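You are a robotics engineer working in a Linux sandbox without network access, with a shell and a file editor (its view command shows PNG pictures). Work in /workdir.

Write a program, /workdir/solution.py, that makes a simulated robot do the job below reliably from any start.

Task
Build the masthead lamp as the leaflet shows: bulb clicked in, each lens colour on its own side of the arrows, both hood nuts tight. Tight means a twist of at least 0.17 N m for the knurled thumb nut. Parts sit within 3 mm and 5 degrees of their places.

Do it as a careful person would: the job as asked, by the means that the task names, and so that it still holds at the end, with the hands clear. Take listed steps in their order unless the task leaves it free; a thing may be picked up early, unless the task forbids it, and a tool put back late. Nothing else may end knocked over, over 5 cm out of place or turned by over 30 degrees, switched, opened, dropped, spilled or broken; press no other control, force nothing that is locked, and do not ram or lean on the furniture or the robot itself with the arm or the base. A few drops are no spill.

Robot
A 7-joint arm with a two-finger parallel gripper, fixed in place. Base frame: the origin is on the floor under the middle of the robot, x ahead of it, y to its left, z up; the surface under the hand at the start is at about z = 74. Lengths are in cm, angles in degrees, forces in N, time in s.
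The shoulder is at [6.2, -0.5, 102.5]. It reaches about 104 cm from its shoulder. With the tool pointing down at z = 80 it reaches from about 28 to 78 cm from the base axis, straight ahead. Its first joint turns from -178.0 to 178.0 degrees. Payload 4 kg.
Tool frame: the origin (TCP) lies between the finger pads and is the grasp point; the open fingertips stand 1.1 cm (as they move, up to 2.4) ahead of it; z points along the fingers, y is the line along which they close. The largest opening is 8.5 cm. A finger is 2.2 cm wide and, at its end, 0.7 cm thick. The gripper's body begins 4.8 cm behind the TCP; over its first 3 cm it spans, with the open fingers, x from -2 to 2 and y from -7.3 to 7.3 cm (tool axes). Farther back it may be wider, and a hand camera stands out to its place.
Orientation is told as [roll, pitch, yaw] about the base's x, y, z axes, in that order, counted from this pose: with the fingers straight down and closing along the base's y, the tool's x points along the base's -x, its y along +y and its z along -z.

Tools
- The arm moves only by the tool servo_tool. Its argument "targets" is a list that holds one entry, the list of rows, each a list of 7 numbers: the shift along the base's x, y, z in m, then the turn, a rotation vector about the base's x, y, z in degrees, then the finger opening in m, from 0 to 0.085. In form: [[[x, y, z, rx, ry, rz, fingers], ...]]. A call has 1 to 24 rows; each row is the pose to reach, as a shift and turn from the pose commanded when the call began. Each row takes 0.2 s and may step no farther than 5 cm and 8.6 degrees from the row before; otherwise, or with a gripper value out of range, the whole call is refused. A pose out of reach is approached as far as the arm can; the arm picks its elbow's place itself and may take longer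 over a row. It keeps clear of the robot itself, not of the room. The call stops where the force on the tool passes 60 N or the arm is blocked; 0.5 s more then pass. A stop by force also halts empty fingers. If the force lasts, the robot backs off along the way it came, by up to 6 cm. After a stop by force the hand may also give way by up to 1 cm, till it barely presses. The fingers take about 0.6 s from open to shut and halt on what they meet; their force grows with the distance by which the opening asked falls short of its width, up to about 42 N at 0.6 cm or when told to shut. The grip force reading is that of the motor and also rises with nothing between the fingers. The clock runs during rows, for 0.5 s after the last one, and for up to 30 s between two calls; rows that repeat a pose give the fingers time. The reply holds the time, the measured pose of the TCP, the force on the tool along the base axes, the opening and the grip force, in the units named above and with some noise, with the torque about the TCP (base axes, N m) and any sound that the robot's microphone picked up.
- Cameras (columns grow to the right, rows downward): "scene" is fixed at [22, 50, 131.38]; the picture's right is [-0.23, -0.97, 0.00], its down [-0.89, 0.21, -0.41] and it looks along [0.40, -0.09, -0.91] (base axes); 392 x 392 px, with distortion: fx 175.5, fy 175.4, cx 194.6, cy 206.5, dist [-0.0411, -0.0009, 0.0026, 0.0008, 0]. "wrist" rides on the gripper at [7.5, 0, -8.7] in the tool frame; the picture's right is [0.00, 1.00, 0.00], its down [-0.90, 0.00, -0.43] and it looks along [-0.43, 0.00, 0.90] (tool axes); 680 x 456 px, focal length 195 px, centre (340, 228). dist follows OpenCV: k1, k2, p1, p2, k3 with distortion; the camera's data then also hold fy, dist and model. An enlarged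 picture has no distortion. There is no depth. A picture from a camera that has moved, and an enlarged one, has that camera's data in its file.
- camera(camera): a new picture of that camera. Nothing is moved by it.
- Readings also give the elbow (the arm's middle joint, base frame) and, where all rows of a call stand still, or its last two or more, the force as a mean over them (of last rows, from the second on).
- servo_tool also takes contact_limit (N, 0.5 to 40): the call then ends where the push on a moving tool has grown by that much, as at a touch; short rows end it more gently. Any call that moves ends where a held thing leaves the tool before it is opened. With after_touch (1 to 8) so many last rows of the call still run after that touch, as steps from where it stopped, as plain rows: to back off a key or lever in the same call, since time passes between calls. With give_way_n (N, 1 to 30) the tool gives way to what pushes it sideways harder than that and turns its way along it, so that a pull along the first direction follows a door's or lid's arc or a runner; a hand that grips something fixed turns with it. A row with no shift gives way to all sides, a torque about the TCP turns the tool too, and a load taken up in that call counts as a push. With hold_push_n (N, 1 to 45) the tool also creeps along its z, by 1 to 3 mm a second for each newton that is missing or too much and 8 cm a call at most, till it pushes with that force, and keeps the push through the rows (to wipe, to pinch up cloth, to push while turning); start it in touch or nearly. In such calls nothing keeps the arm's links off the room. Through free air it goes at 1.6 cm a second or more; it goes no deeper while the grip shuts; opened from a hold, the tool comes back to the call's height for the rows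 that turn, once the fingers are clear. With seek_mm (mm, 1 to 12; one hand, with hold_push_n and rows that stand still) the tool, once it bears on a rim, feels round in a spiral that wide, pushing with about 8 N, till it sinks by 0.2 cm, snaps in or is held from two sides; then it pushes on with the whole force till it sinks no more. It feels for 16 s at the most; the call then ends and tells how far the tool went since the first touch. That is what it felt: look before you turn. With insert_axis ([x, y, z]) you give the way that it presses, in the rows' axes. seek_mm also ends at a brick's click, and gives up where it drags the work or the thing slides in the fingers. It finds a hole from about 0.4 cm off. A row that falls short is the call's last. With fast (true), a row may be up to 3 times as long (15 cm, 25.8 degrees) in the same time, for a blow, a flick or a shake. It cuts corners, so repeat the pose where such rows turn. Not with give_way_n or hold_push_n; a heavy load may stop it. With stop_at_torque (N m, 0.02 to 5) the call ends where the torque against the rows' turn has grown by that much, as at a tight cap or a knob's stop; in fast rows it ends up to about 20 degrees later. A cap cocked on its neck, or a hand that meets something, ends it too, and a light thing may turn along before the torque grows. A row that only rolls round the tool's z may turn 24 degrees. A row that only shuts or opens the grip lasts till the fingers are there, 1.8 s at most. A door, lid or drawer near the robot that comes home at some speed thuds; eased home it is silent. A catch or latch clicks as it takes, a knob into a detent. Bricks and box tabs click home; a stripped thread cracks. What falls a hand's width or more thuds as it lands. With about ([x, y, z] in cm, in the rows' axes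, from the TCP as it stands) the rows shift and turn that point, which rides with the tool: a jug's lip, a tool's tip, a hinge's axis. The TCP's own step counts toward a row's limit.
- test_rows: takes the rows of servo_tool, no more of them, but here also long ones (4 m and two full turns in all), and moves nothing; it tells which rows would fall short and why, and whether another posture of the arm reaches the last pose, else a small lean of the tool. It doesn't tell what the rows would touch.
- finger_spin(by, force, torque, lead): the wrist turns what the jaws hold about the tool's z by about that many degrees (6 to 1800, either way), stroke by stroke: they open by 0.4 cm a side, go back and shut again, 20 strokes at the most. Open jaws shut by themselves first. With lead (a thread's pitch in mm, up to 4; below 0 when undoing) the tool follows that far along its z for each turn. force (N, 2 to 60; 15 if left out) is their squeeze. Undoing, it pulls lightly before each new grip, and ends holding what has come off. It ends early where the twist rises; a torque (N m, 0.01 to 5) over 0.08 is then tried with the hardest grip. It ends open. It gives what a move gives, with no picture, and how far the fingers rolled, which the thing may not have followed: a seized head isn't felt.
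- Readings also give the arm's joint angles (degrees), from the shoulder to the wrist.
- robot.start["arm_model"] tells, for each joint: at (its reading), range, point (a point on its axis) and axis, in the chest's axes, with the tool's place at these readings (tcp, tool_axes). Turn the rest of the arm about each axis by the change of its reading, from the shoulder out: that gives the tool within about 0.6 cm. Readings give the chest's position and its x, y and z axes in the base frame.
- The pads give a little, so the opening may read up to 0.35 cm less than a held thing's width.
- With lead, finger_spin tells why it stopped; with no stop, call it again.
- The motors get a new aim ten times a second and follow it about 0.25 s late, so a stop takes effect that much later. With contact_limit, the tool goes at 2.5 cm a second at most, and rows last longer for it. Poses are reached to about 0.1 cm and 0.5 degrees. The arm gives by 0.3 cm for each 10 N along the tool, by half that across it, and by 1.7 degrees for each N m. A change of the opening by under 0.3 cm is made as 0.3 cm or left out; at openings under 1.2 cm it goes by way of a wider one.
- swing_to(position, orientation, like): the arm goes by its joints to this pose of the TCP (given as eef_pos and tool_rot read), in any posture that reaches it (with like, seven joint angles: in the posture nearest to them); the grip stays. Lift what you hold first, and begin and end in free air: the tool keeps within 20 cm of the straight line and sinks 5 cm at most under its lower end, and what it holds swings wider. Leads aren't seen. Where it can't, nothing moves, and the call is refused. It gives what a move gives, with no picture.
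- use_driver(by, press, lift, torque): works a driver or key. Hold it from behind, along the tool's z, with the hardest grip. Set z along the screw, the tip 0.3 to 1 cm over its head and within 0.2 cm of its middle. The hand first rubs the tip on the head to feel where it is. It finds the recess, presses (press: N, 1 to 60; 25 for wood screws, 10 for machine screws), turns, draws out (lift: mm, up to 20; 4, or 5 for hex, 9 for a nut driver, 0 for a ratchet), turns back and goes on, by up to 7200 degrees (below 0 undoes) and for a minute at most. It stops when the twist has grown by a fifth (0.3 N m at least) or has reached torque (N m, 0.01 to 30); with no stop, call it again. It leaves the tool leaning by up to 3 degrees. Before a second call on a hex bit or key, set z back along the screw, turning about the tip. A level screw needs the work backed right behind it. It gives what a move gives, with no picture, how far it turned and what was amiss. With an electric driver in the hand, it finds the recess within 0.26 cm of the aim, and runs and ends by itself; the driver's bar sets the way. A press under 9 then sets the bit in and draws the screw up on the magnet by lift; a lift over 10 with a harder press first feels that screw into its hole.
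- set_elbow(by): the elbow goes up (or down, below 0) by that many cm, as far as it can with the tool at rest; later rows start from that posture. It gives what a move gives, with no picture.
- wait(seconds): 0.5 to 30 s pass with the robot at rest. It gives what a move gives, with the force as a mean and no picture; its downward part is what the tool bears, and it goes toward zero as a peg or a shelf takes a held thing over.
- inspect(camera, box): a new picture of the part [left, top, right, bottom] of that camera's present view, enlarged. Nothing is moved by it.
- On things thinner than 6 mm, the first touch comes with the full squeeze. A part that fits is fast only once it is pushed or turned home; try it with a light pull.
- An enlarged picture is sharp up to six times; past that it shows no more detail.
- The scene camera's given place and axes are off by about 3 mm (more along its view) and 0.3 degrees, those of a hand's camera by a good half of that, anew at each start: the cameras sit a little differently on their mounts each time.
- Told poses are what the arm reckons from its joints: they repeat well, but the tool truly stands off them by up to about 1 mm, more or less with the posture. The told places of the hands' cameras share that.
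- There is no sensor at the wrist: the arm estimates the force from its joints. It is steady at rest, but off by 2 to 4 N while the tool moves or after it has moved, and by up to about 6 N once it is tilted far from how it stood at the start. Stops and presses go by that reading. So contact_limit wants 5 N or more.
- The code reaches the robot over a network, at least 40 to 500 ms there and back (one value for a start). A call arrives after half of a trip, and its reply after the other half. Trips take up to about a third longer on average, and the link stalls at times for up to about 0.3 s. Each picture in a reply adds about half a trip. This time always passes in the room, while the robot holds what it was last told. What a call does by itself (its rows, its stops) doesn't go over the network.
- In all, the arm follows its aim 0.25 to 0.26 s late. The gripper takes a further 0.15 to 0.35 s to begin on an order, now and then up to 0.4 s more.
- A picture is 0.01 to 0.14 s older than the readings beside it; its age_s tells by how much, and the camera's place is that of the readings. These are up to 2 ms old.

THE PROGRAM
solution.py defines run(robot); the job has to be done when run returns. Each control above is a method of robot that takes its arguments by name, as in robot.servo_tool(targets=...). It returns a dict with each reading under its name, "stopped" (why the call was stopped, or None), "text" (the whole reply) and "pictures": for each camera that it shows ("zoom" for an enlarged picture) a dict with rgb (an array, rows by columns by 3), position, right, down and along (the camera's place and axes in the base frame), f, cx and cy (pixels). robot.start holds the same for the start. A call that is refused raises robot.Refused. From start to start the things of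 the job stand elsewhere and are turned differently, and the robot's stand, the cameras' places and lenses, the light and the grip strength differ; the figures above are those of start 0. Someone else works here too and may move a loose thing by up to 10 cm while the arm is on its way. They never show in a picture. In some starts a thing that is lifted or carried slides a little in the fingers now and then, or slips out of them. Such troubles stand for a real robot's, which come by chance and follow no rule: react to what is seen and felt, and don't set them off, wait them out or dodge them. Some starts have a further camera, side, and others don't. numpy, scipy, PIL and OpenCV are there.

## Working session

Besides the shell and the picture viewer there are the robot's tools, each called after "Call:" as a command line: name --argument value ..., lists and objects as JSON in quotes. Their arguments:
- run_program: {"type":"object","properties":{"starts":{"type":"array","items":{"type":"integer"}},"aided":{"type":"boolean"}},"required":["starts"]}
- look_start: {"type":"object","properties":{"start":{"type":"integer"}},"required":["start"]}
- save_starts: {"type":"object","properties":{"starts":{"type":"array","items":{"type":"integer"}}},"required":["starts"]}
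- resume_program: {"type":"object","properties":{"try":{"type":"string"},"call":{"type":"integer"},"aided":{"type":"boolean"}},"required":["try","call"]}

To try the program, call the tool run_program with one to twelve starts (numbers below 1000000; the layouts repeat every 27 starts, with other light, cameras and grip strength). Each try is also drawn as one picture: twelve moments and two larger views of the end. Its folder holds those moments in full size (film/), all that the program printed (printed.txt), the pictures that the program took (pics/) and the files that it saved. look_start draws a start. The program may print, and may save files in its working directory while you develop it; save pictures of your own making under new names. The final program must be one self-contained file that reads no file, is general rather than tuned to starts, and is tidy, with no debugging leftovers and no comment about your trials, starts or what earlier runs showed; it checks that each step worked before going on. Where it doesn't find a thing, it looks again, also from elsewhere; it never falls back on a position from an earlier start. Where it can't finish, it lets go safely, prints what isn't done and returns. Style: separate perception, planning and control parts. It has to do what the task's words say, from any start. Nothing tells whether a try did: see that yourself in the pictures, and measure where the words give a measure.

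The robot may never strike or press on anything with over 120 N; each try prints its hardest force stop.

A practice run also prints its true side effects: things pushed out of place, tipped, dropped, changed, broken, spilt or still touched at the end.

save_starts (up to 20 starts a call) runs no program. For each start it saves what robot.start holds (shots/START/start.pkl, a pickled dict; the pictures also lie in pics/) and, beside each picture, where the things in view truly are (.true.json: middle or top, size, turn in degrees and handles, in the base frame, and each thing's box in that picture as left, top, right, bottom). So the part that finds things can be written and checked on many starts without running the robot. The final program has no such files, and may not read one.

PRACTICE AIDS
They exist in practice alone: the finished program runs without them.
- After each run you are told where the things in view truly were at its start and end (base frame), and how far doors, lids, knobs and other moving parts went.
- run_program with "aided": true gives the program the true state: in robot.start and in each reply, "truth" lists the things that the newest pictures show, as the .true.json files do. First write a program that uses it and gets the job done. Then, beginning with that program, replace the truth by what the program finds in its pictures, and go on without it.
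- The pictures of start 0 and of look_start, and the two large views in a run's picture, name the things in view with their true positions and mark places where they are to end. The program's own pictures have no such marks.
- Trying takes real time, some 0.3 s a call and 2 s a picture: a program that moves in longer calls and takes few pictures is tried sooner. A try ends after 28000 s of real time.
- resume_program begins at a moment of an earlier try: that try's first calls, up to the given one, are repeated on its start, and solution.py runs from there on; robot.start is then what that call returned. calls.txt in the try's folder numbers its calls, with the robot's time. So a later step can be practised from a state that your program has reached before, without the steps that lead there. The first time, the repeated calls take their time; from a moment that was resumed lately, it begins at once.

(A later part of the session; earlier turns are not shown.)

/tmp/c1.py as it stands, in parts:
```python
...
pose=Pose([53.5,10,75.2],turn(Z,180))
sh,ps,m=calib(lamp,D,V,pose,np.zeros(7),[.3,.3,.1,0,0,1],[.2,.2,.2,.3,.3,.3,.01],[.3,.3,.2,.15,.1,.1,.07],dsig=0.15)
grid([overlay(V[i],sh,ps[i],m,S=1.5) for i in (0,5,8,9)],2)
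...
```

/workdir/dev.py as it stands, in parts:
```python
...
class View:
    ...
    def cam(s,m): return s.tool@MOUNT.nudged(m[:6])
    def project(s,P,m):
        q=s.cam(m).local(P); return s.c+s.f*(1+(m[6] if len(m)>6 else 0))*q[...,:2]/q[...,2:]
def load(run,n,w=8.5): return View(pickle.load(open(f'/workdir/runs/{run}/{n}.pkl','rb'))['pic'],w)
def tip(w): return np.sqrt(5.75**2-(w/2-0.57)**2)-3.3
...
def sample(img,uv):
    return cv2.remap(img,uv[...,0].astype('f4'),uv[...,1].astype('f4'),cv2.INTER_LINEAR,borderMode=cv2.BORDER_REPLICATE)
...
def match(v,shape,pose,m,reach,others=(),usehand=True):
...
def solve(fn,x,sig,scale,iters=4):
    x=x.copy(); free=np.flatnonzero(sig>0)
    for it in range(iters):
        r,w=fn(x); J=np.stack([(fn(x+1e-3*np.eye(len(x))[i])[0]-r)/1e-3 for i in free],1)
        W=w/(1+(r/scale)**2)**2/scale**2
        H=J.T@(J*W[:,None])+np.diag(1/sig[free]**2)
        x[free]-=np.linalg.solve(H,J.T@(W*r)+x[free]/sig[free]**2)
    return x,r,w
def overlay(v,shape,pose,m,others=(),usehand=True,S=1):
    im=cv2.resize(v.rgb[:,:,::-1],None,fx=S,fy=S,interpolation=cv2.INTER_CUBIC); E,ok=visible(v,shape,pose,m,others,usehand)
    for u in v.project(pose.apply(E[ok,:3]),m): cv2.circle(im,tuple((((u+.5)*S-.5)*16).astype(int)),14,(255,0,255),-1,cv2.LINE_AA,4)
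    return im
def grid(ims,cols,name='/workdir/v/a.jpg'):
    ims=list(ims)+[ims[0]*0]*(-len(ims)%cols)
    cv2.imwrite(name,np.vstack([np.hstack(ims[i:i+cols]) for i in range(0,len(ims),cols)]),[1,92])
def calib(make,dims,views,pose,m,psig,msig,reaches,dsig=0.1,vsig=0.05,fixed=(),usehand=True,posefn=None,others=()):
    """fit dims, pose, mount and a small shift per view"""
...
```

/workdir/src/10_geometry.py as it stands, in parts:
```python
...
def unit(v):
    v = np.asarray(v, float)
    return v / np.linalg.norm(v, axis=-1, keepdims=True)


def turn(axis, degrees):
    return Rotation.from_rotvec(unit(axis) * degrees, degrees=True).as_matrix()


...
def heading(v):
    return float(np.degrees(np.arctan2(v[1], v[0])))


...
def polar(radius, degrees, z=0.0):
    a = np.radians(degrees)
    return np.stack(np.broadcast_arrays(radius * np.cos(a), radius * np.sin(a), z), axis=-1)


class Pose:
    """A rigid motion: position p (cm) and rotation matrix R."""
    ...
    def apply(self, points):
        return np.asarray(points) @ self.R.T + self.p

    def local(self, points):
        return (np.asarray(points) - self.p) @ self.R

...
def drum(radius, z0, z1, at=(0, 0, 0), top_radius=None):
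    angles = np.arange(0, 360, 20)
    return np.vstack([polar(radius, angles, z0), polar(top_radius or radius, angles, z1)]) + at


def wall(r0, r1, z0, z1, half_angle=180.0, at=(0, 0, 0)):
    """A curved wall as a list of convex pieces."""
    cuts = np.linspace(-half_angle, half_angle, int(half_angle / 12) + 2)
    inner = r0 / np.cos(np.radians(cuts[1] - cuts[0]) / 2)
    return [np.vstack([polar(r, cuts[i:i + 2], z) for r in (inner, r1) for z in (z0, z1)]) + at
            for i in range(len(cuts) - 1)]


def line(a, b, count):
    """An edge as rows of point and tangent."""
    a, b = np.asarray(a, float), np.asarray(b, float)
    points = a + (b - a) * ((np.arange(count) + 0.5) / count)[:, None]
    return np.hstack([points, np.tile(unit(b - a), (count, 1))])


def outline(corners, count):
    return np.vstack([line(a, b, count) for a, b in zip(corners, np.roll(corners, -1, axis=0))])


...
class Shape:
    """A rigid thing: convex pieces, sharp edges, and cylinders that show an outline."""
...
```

View /workdir/v/a.jpg

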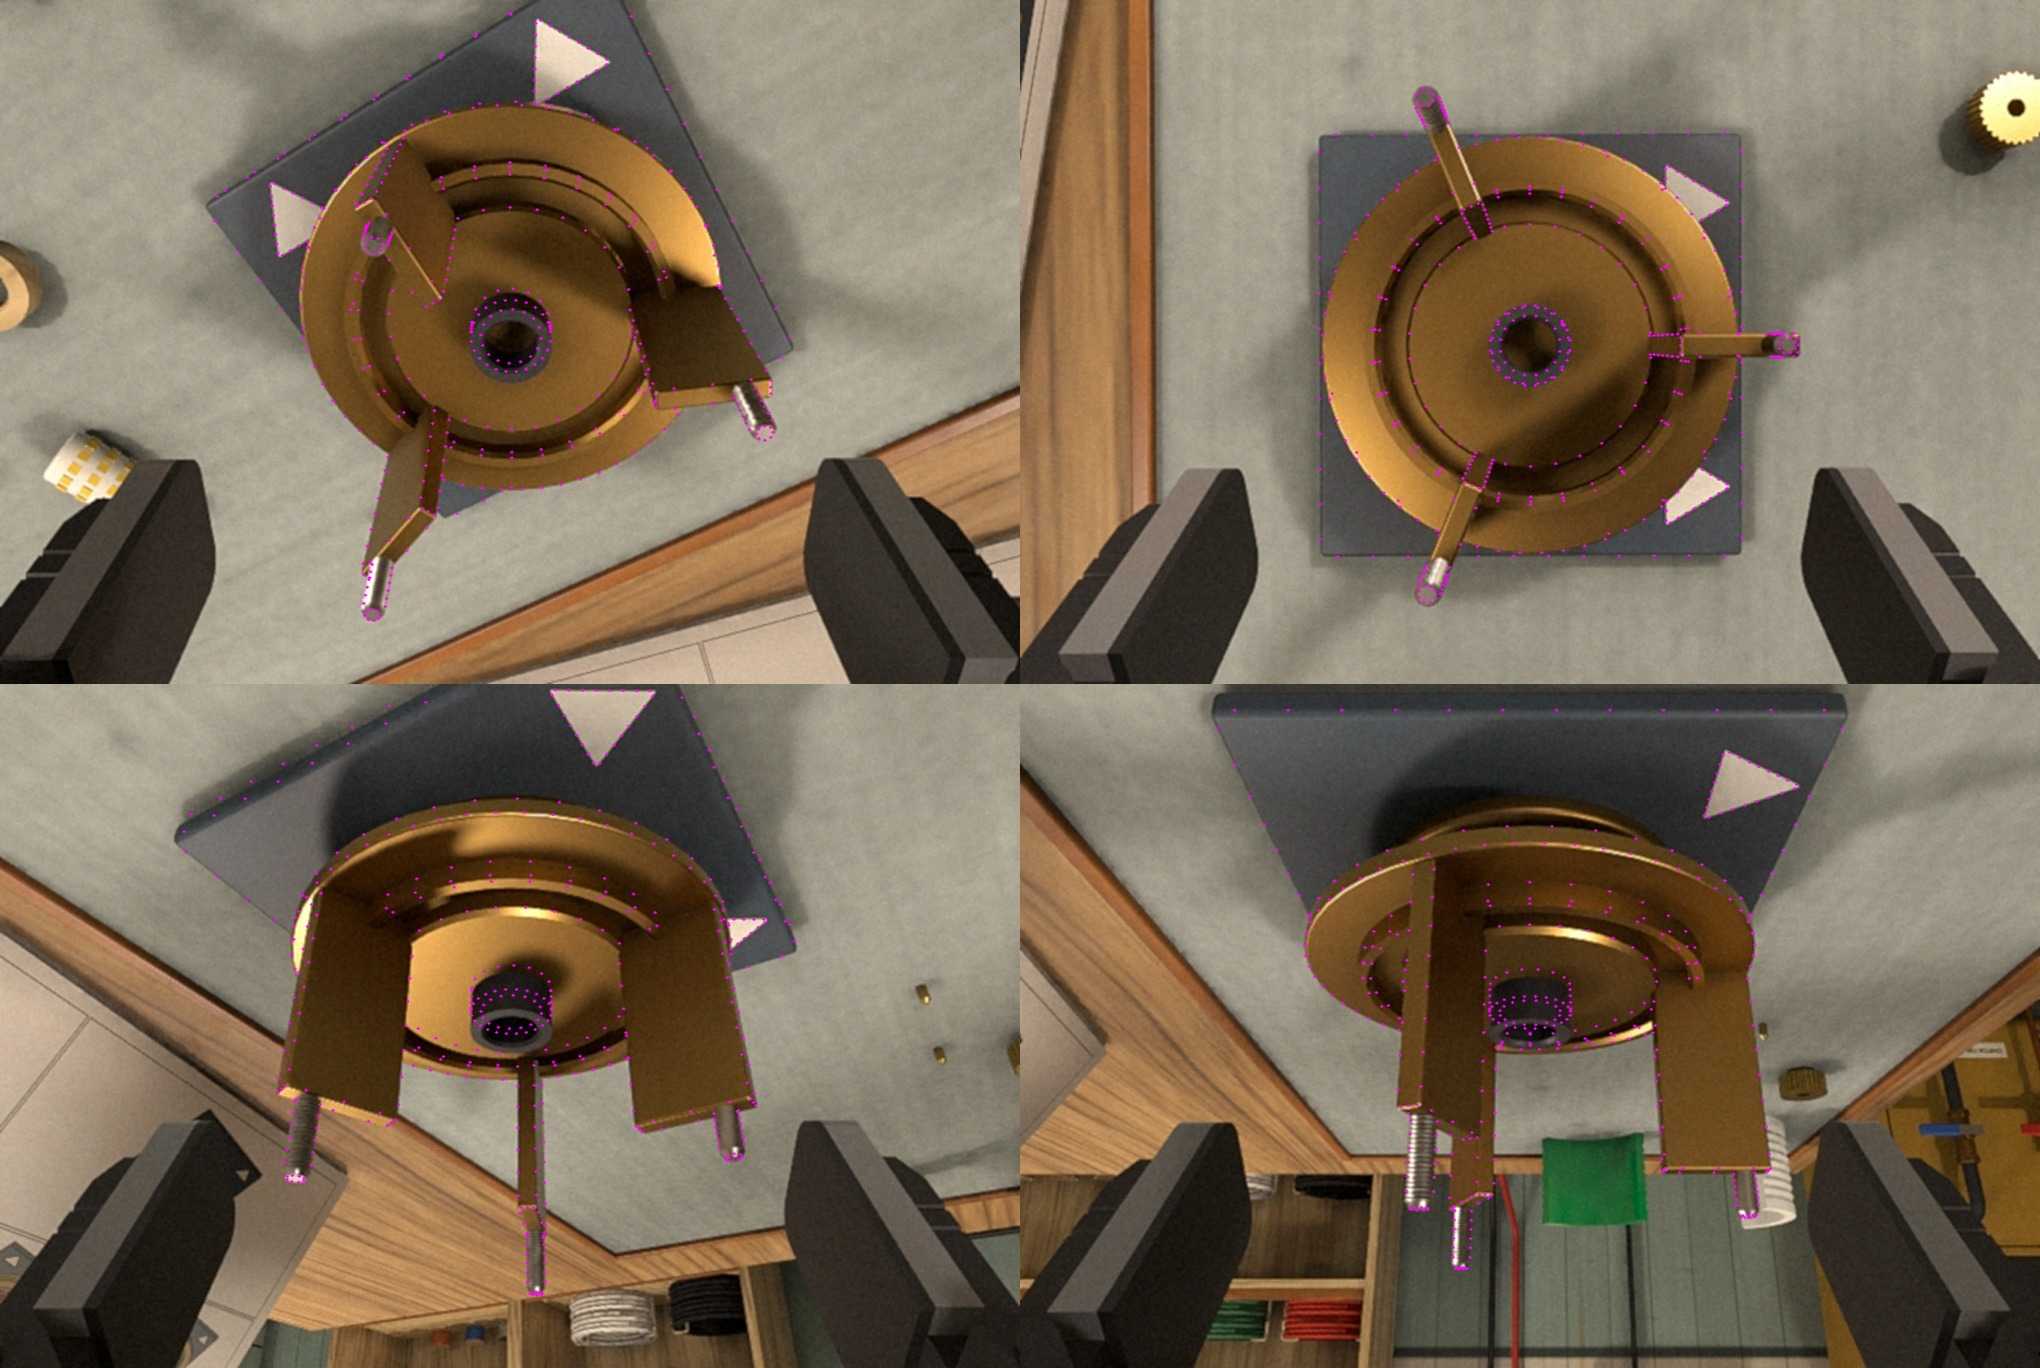

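```bash
cd /workdir && sed -i 's/^D=dict(pl.*/D=dict(pl=7.5,pb=7.5,pz=.8,dr=6.6,dz=3.85,dz0=3.35,ir=3.75,iz=4.45,or0=4.72,or1=5.0,oz=4.45,sr=1.25,si=.88,sz=5.75,t1=7.09,t0=4.8,ty=5.03,tw=1.37,tz=.9,pin=11.1,stud=11.88,ang=112.5,p0=3.62,p1=6.5,pw=.29,ptop=9.9,rs=5.8,r=.29,rt=.19)/; s/\[.3,.3,.2,.15,.1,.1,.07\]/[.15,.15,.1,.1,.07]/; s/^grid.*//' /tmp/c1.py && python3 /tmp/c1.py; cat > /tmp/c2.py <<'E'
exec(open('/workdir/dev.py').read())
m=[0.066,0.051,-0.076,-0.054,-0.04,0.075,0.0]; Z0=75.22
O=np.zeros(3); ims=[]
def lens(d):
    g=type('o',(),d); E=[arc(r,z,24,half_angle=g.a) for r in (g.ri,g.ro) for z in (0,g.h)]
    for s in (1,-1):
        E+=[line(polar(g.ri,s*g.a,0),polar(g.ri,s*g.a,g.h),10)]+[line(polar(g.ri,s*g.a,z),polar(g.ro,s*g.a,z),3) for z in (0,g.h)]
        E+=[line(polar(g.ro,s*g.a,z),polar(g.ro,s*g.a,z+.7),2) for z in (0,g.h-.7)]
    return Shape(wall(g.ri,g.ro,0,g.h,g.a),E)
for nm,c,yaw,a,off in (('red',[57.5,-20.1],110,51,3.5),('white',[37.6,42.4],-176,62,3.2)):
    V=[load('006_start25',nm+str(i)) for i in range(5)]
    pose=Pose([*c,Z0],turn(Z,yaw))@Pose([-off,0,0])
    sh,ps,_=calib(lens,dict(ri=3.95,ro=4.6,h=5.95,a=a),V,pose,m,[.3,.3,0,0,0,2],[0]*7,[.4,.3,.2,.15,.1,.07],dsig=0.2)
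    print(pose.local(ps[0].p))
    ims+=[overlay(V[i],sh,ps[i],m) for i in (1,3,4)]
def hood(d):
    g=type('o',(),d); P=[drum(g.r,0,g.z),drum(g.r,g.z,g.kz,top_radius=g.kr),drum(g.kr,g.kz,g.kh)]
    E=[arc(g.r,g.z,50),arc(g.r,0,30),arc(g.kr,g.kz,16),outline([[g.t1,0,g.tz],[-g.t0,g.tw,g.tz],[-g.t0,-g.tw,g.tz]],6)]
    for a,lr,hr in ((0,g.lr0,g.hr0),(112.5,g.lr,g.hr),(-112.5,g.lr,g.hr)):
        at=polar(g.rs,a); P.append(drum(lr,0,g.lz,at)); E+=[arc(lr,g.lz,20,at),arc(lr,0,12,at),arc(hr,g.lz,12,at)]
    return Shape(P,E,[(g.kr,g.kz,g.kh-.3,O,5)])
V=[load('006_start25','hood'+str(i)) for i in range(5)]
pose=Pose([42.9,-19.3,Z0],turn(Z,160+90))@Pose([0,0,0])
D=dict(r=4.9,z=.45,kz=1.2,kr=1.2,kh=3.1,t1=1.05,t0=.6,tw=.95,tz=3.2,lr0=1.,hr0=.42,lr=1.1,hr=.5,lz=.4,rs=5.8)
best=None
sh=hood(D)
for yaw in (160,250,70,-20):
    pose=Pose([42.9,-19.3,Z0],turn(Z,yaw))@Pose([-.8,0,0])
    s=sum(match(v,sh,pose,m,.15)[3].sum() for v in V); print(yaw,s)
    if best is None or s>best[0]: best=(s,pose)
sh,ps,_=calib(hood,D,V,best[1],m,[.5,.5,0,0,0,2],[0]*7,[.6,.4,.3,.2,.15,.1,.07],dsig=0.2)
ims+=[overlay(V[i],sh,ps[i],m) for i in (1,3,4)]
grid(ims,3)
E
python3 /tmp/c2.py
```

```text
med res 0.02 pose [53.5    9.975 75.235] [ 0.     0.    -0.067] mount [ 0.052  0.047 -0.026 -0.065 -0.073  0.085 -0.001] 
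shifts [0.01  0.011 0.01 ]
{'pl': 7.523, 'pb': 7.5, 'pz': 0.799, 'dr': 6.596, 'dz': 3.878, 'dz0': 3.407, 'ir': 3.763, 'iz': 4.399, 'or0': 4.72, 'or1': 5.023, 'oz': 4.332, 'sr': 1.195, 'si': 0.775, 'sz': 5.829, 't1': 7.087, 't0': 4.789, 'ty': 5.017, 'tw': 1.371, 'tz': 0.987, 'pin': 11.124, 'stud': 11.866, 'ang': 112.537, 'p0': 3.64, 'p1': 6.475, 'pw': 0.28, 'ptop': 9.888, 'rs': 5.81, 'r': 0.278, 'rt': 0.189}
med res 0.0142 pose [48.499 -4.995 75.205] [0.    0.    0.127] mount [-0.042  0.024 -0.034 -0.019  0.244  0.093  0.002] 
shifts [0.023 0.018 0.024]
{'pl': 7.534, 'pb': 7.462, 'pz': 0.871, 'dr': 6.631, 'dz': 3.872, 'dz0': 3.39, 'ir': 3.787, 'iz': 4.373, 'or0': 4.698, 'or1': 5.037, 'oz': 4.47, 'sr': 1.221, 'si': 0.902, 'sz': 5.68, 't1': 7.092, 't0': 4.817, 'ty': 5.048, 'tw': 1.364, 'tz': 0.94, 'pin': 11.022, 'stud': 11.766, 'ang': 112.588, 'p0': 3.658, 'p1': 6.525, 'pw': 0.292, 'ptop': 9.963, 'rs': 5.846, 'r': 0.289, 'rt': 0.217}
med res 0.0043 pose [ 58.739 -23.402  75.22 ] [ 0.     0.    -0.044] mount [ 0.066  0.051 -0.076 -0.054 -0.04   0.075  0.   ] 
shifts [0.012 0.024 0.022]
{'ri': 3.947, 'ro': 4.608, 'h': 5.96, 'a': 51.196}
[-0.023 -0.016 -0.006]
med res 0.005 pose [40.817 42.646 75.22 ] [0.    0.    0.155] mount [ 0.066  0.051 -0.076 -0.054 -0.04   0.075  0.   ] 
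shifts [0.02  0.016 0.015]
{'ri': 3.94, 'ro': 4.622, 'h': 5.97, 'a': 62.792}
[-0.014 -0.009 -0.035]
160 165.30333
250 128.7543
70 503.55792
-20 163.52304
med res 0.0092 pose [ 42.594 -20.115  75.22 ] [ 0.     0.    -0.153] mount [ 0.066  0.051 -0.076 -0.054 -0.04   0.075  0.   ] 
shifts [0.024 0.019 0.015]
{'r': 5.181, 'z': 0.471, 'kz': 1.298, 'kr': 1.391, 'kh': 3.1, 't1': 1.04, 't0': 0.724, 'tw': 1.059, 'tz': 3.247, 'lr0': 1.06, 'hr0': 0.433, 'lr': 1.056, 'hr': 0.431, 'lz': 0.468, 'rs': 5.817}
```

View /workdir/v/a.jpg

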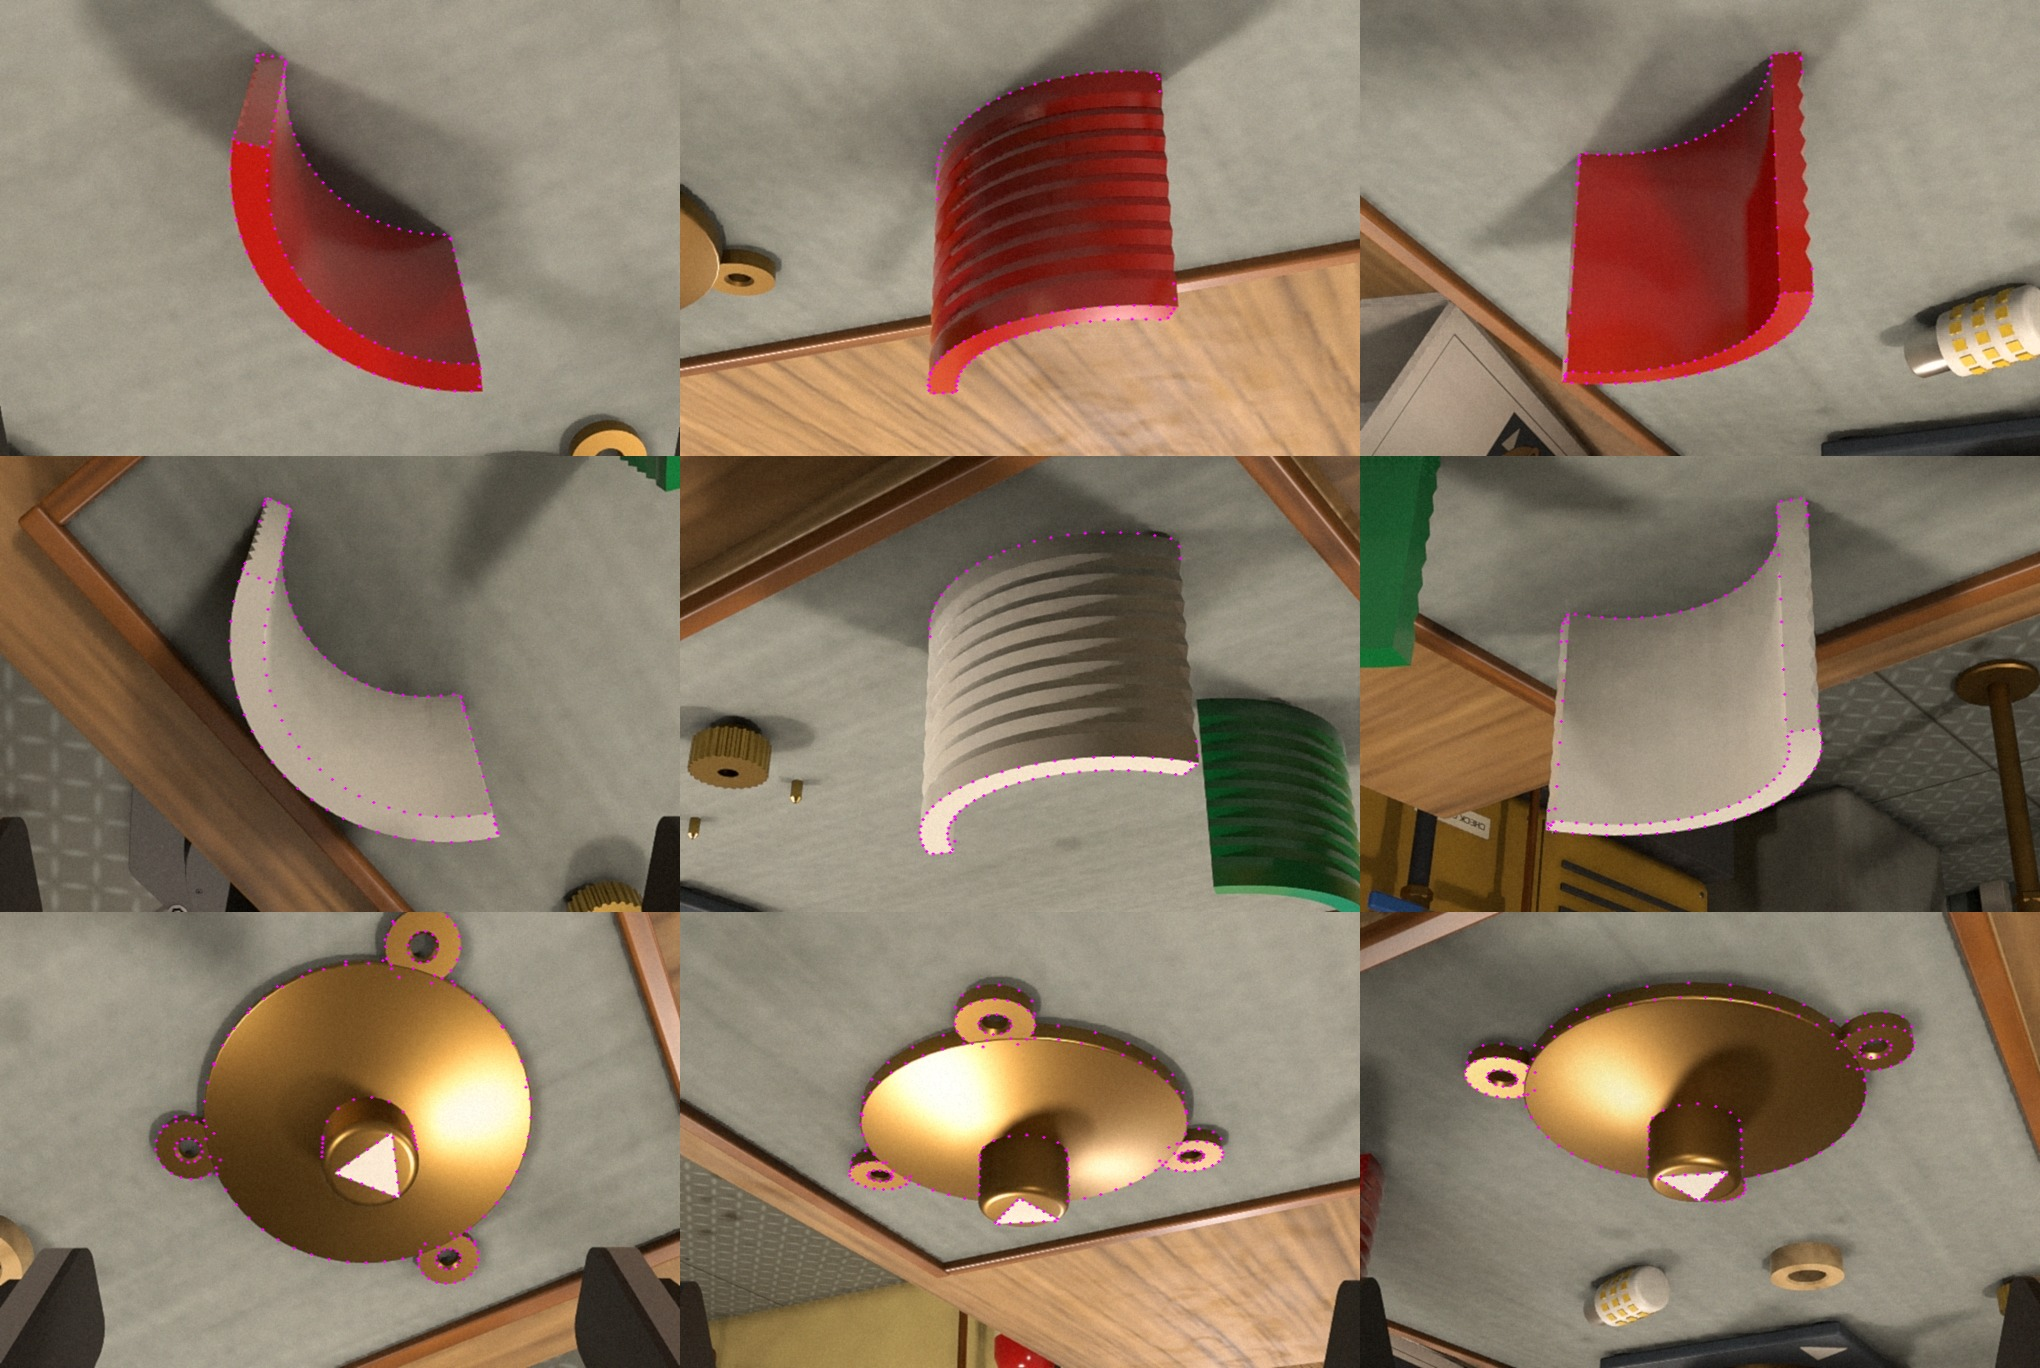

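```bash
cd /workdir && cat > /tmp/c3.py <<'E'
exec(open('/workdir/dev.py').read())
m=[0.06,0.05,-0.05,-0.06,-0.055,0.08,0.0]; Z0=75.22
O=np.zeros(3); ims=[]
def nut(d):
    g=type('o',(),d)
    return Shape([drum(g.r-.05,g.z0,g.h),drum(.6,0,g.z0)],[arc(g.r,g.h,90),arc(g.r,g.z0,60),arc(g.hr,g.h,24)],[(g.rs,g.z0,g.h,O,5)])
V=[load('006_start25','nut'+str(i)) for i in range(5)]
sh,ps,_=calib(nut,dict(r=1.17,rs=1.2,z0=.4,h=1.4,hr=.32),V,Pose([38.7,30.1,Z0]),m,[.3,.3,0,0,0,0],[0]*7,[.3,.2,.15,.1,.07])
ims+=[overlay(V[i],sh,ps[i],m) for i in (1,3)]
def ring(d):
    g=type('o',(),d)
    return Shape(wall(g.ri,g.r,0,g.h-.1),[arc(g.r,g.h,40),arc(g.r,0,30),arc(g.rc,g.h,30),arc(g.ri,g.hi,30)],[(g.r,0,g.h,O,5)])
V=[load('006_start25','ring'+str(i)) for i in range(5)]
sh,ps,_=calib(ring,dict(r=1.6,h=1.05,rc=.93,ri=.82,hi=.93),V,Pose([53.5-9.0,10-16,Z0]),m,[.5,.5,0,0,0,0],[0]*7,[1,1,.5,.5,.3,.2,.15,.1,.07],dsig=0.03)
ims+=[overlay(V[i],sh,ps[i],m) for i in (1,3)]
def bulb(d):
    g=type('o',(),d)
    E=[arc(g.r,g.z1,30),arc(g.rc,g.z1,20),arc(g.rb,0,20),arc(g.rt,g.h,24)]
    for k in range(3): E+=[arc(g.rl,g.l0+k*g.lp+s*g.lw,30) for s in (-1,1)]
    return Shape([drum(g.r,g.z1,g.h-.2),drum(g.rc,0,g.z1)],E,[(g.r,g.z1,g.h-.3,O,14),(g.rc,0.1,g.z1,O,8)])
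V=[load('006_start25','bulb'+str(i)) for i in (0,1,2,4)]
ax=unit([-4.5,-1.6,0]); pose=Pose(np.array([53,-7.5,Z0+1.05])-2.3*ax,turn(Z,heading(ax))@turn(Y,90))
sh,ps,_=calib(bulb,dict(r=1.05,z1=1.4,rc=.75,rb=.68,rt=.85,h=4.6,rl=1.1,l0=2.,lp=.8,lw=.2),V,pose,m,[.3,.3,.05,0,0,2],[0]*7,[.3,.2,.15,.1,.07])
ims+=[overlay(V[i],sh,ps[i],m) for i in (0,1,2,3)]
def fing(w):
    def f(d):
        g=type('o',(),d); t=tip(w)+g.dz; P=[];E=[]
        for s in (1,-1):
            M=np.array([1,s,1]); y0=w/2+g.dy; y1=w/2+g.th
            prof=np.array([[g.x,t-g.L],[g.x,t-g.c1],[g.x-g.c2,t],[-g.x+g.c2,t],[-g.x,t-g.c1],[-g.x,t-g.L]])
            a=np.c_[prof[:,0],np.full(6,y0),prof[:,1]]*M; b=np.c_[prof[:,0],np.full(6,y1),prof[:,1]]*M
            P.append(np.vstack([a,b])); E+=[line(a[0],a[1],10),line(b[0],b[1],10),line(a[1],b[1],6),line(a[2],a[3],6),line(a[4],a[5],10),line(a[0],b[0],4)]
        return Shape(P,E)
    return f
for w,ww in ((2.5,2.52),(0,0.)):
    V=[load('006_start25','fing%g'%w,ww)]
    sh,ps,_=calib(fing(ww),dict(dz=0,dy=0,th=.7,x=1.1,c1=.25,c2=.4,L=3.75),V,V[0].tool,m,[0]*6,[0]*7,[.2,.15,.1,.07],usehand=False,vsig=0.001,fixed=('x',))
    ims+=[overlay(V[0],sh,ps[0],m,usehand=False)]
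grid([i for k,i in enumerate(ims) if k!=7],3)
E
python3 /tmp/c3.py
```

```text
med res 0.0106 pose [38.705 30.075 75.22 ] [0. 0. 0.] mount [ 0.06   0.05  -0.05  -0.06  -0.055  0.08   0.   ] 
shifts [0.017 0.014 0.024]
{'r': 1.238, 'rs': 1.244, 'z0': 0.399, 'h': 1.388, 'hr': 0.323}
med res 0.005 pose [44.513 -6.012 75.22 ] [0. 0. 0.] mount [ 0.06   0.05  -0.05  -0.06  -0.055  0.08   0.   ] 
shifts [0.023 0.012 0.008]
{'r': 1.607, 'h': 0.997, 'rc': 0.863, 'ri': 0.837, 'hi': 0.906}
med res 0.0075 pose [55.193 -6.653 76.242] [0.   0.   1.72] mount [ 0.06   0.05  -0.05  -0.06  -0.055  0.08   0.   ] 
shifts [0.01  0.015 0.006]
{'r': 1.058, 'z1': 1.494, 'rc': 0.755, 'rb': 0.625, 'rt': 0.922, 'h': 4.608, 'rl': 1.086, 'l0': 2.205, 'lp': 0.804, 'lw': 0.213}
med res 0.0135 pose [40.025 29.992 90.024] [0. 0. 0.] mount [ 0.06   0.05  -0.05  -0.06  -0.055  0.08   0.   ] 
shifts [0. 0. 0.]
{'dz': -0.006, 'dy': 0.009, 'th': 0.677, 'c1': 0.25, 'c2': 0.4, 'L': 3.753}
med res 0.0544 pose [40.026 29.992 90.024] [0. 0. 0.] mount [ 0.06   0.05  -0.05  -0.06  -0.055  0.08   0.   ] 
shifts [0. 0. 0.]
{'dz': -0.015, 'dy': -0.0, 'th': 0.581, 'c1': 0.26, 'c2': 0.4, 'L': 3.756}
```

View /workdir/v/a.jpg

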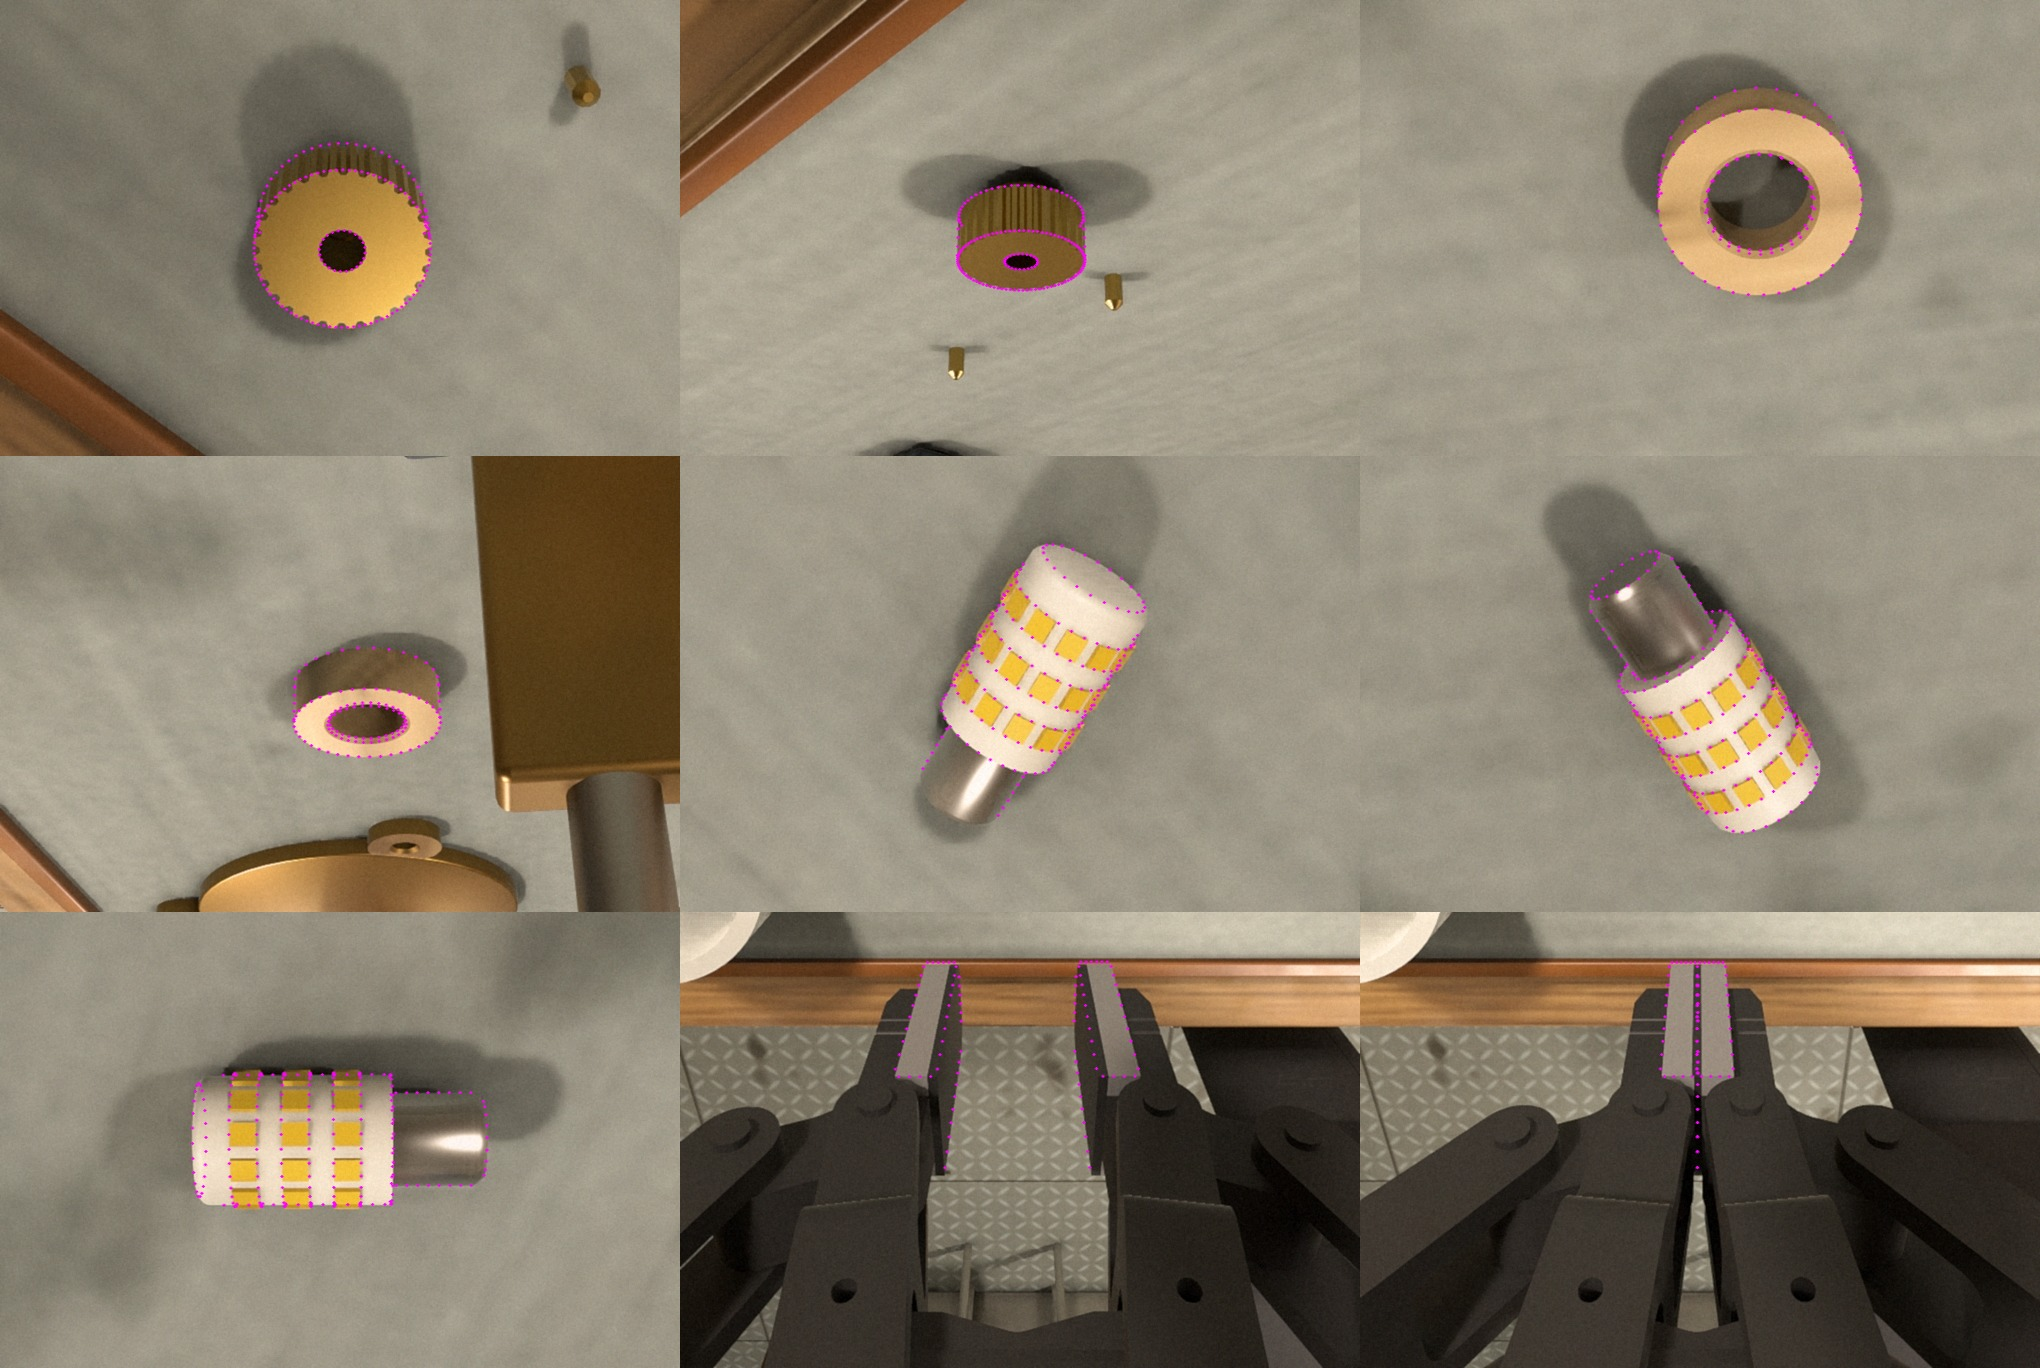

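```bash
cd /workdir && cat > /tmp/o.py <<'E'
exec(open('/workdir/dev.py').read())
import json,glob
ims=[]
for s in (0,1,4,6,8,9,10,11,13,14,16,17,19,22,23,24,25,21):
    d=pickle.load(open(f'shots/{s}/start.pkl','rb')); v=View(d['pictures']['wrist'])
    th=[t for f in glob.glob(f'shots/{s}/pics/*.true.json') for t in json.load(open(f))['things'] if 'base' in t['name']][0]
    L=Pose([*th['centre'][:2],75.2],turn(Z,th['yaw']-90))
    yy,xx=np.meshgrid(np.arange(42,-43,-1/8),np.arange(24,-20,-1/8))
    im=sample(v.rgb[:,:,::-1].copy(),v.project(L.apply(np.stack([xx,yy,0*xx+.6],-1)),np.zeros(6)))
    for x,y in ((9,16),(9,-14),(9,-19)): cv2.circle(im,(int((42-y)*8),int((24-x)*8)),16,(255,0,255),1)
    cv2.putText(im,str(s),(5,25),0,.8,(0,255,255),2); ims.append(im)
grid(ims,3)
m=[0.06,0.05,-0.05,-0.06,-0.055,0.08,0.0]
def tri(obs):
    A=0;b=0
    for n,u,vv in obs:
        v=load('006_start25',n); c=v.cam(m); dd=unit(c.R@[(u-v.c[0])/v.f,(vv-v.c[1])/v.f,1]); M=np.eye(3)-np.outer(dd,dd); A=A+M; b=b+M@c.p
    return Pose([53.5,9.98,75.22],turn(Z,180)).local(np.linalg.solve(A,b))
print(tri([('nut1',587,97),('nut3',434,307),('white3',117,345)]),tri([('nut3',276,376),('white3',14,382),('base8',616,210)]))
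def board(d):
    g=type('o',(),d); E=[]
    for a,b,z in ((g.xi,g.yi,g.h),(g.xo,g.yo,g.h),(g.xi,g.yi,0)): E.append(outline([[3+a,b,z],[3+a,-b,z],[3-a,-b,z],[3-a,b,z]],120))
    P=[box([3+s*g.xi,-g.yo,0],[3+s*g.xo,g.yo,g.h]) for s in (1,-1)]+[box([3-g.xo,s*g.yi,0],[3+g.xo,s*g.yo,g.h]) for s in (1,-1)]
    return Shape(P,E)
V=[load('006_start25',n) for n in ('white0','white1','white2','white3','white4','hood1','hood3','hood4','nut3','red3','red4','red1','base5','base0')]
sh,ps,_=calib(board,dict(xi=16.9,yi=39.4,xo=17.5,yo=40,h=.5),V,Pose([53.5,9.98,75.22],turn(Z,180)),m,[0]*6,[0]*7,[.4,.3,.2,.15,.1],dsig=.3,vsig=.02)
grid([overlay(V[i],sh,ps[i],m) for i in (1,3,6,7)],2,'v/b.jpg')
E
python3 /tmp/o.py
```

```text
[ 10.967 -18.985   0.726] [ 10.936 -13.398   0.685]<string>:38: RuntimeWarning: Mean of empty slice.
numpy/_core/_methods.py:144: RuntimeWarning: invalid value encountered in scalar divide
  ret = ret.dtype.type(ret / rcount)
Traceback (most recent call last):
  File "/tmp/o.py", line 26, in <module>
    sh,ps,_=calib(board,dict(xi=16.9,yi=39.4,xo=17.5,yo=40,h=.5),V,Pose([53.5,9.98,75.22],turn(Z,180)),m,[0]*6,[0]*7,[.4,.3,.2,.15,.1],dsig=.3,vsig=.02)
            ~~~~~^^^^^^^^^^^^^^^^^^^^^^^^^^^^^^^^^^^^^^^^^^^^^^^^^^^^^^^^^^^^^^^^^^^^^^^^^^^^^^^^^^^^^^^^^^^^^^^^^^^^^^^^^^^^^^^^^^^^^^^^^^^^^^^^^^^^^^^
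  File "<string>", line 73, in calib
  File "<string>", line 40, in match
  File "<string>", line 40, in <genexpr>
  File "<string>", line 27, in sample
cv2.error: OpenCV(4.12.0) /io/opencv/modules/imgproc/src/imgwarp.cpp:1703: error: (-215:Assertion failed) !_map1.empty() in function 'remap'
```

View /workdir/v/a.jpg

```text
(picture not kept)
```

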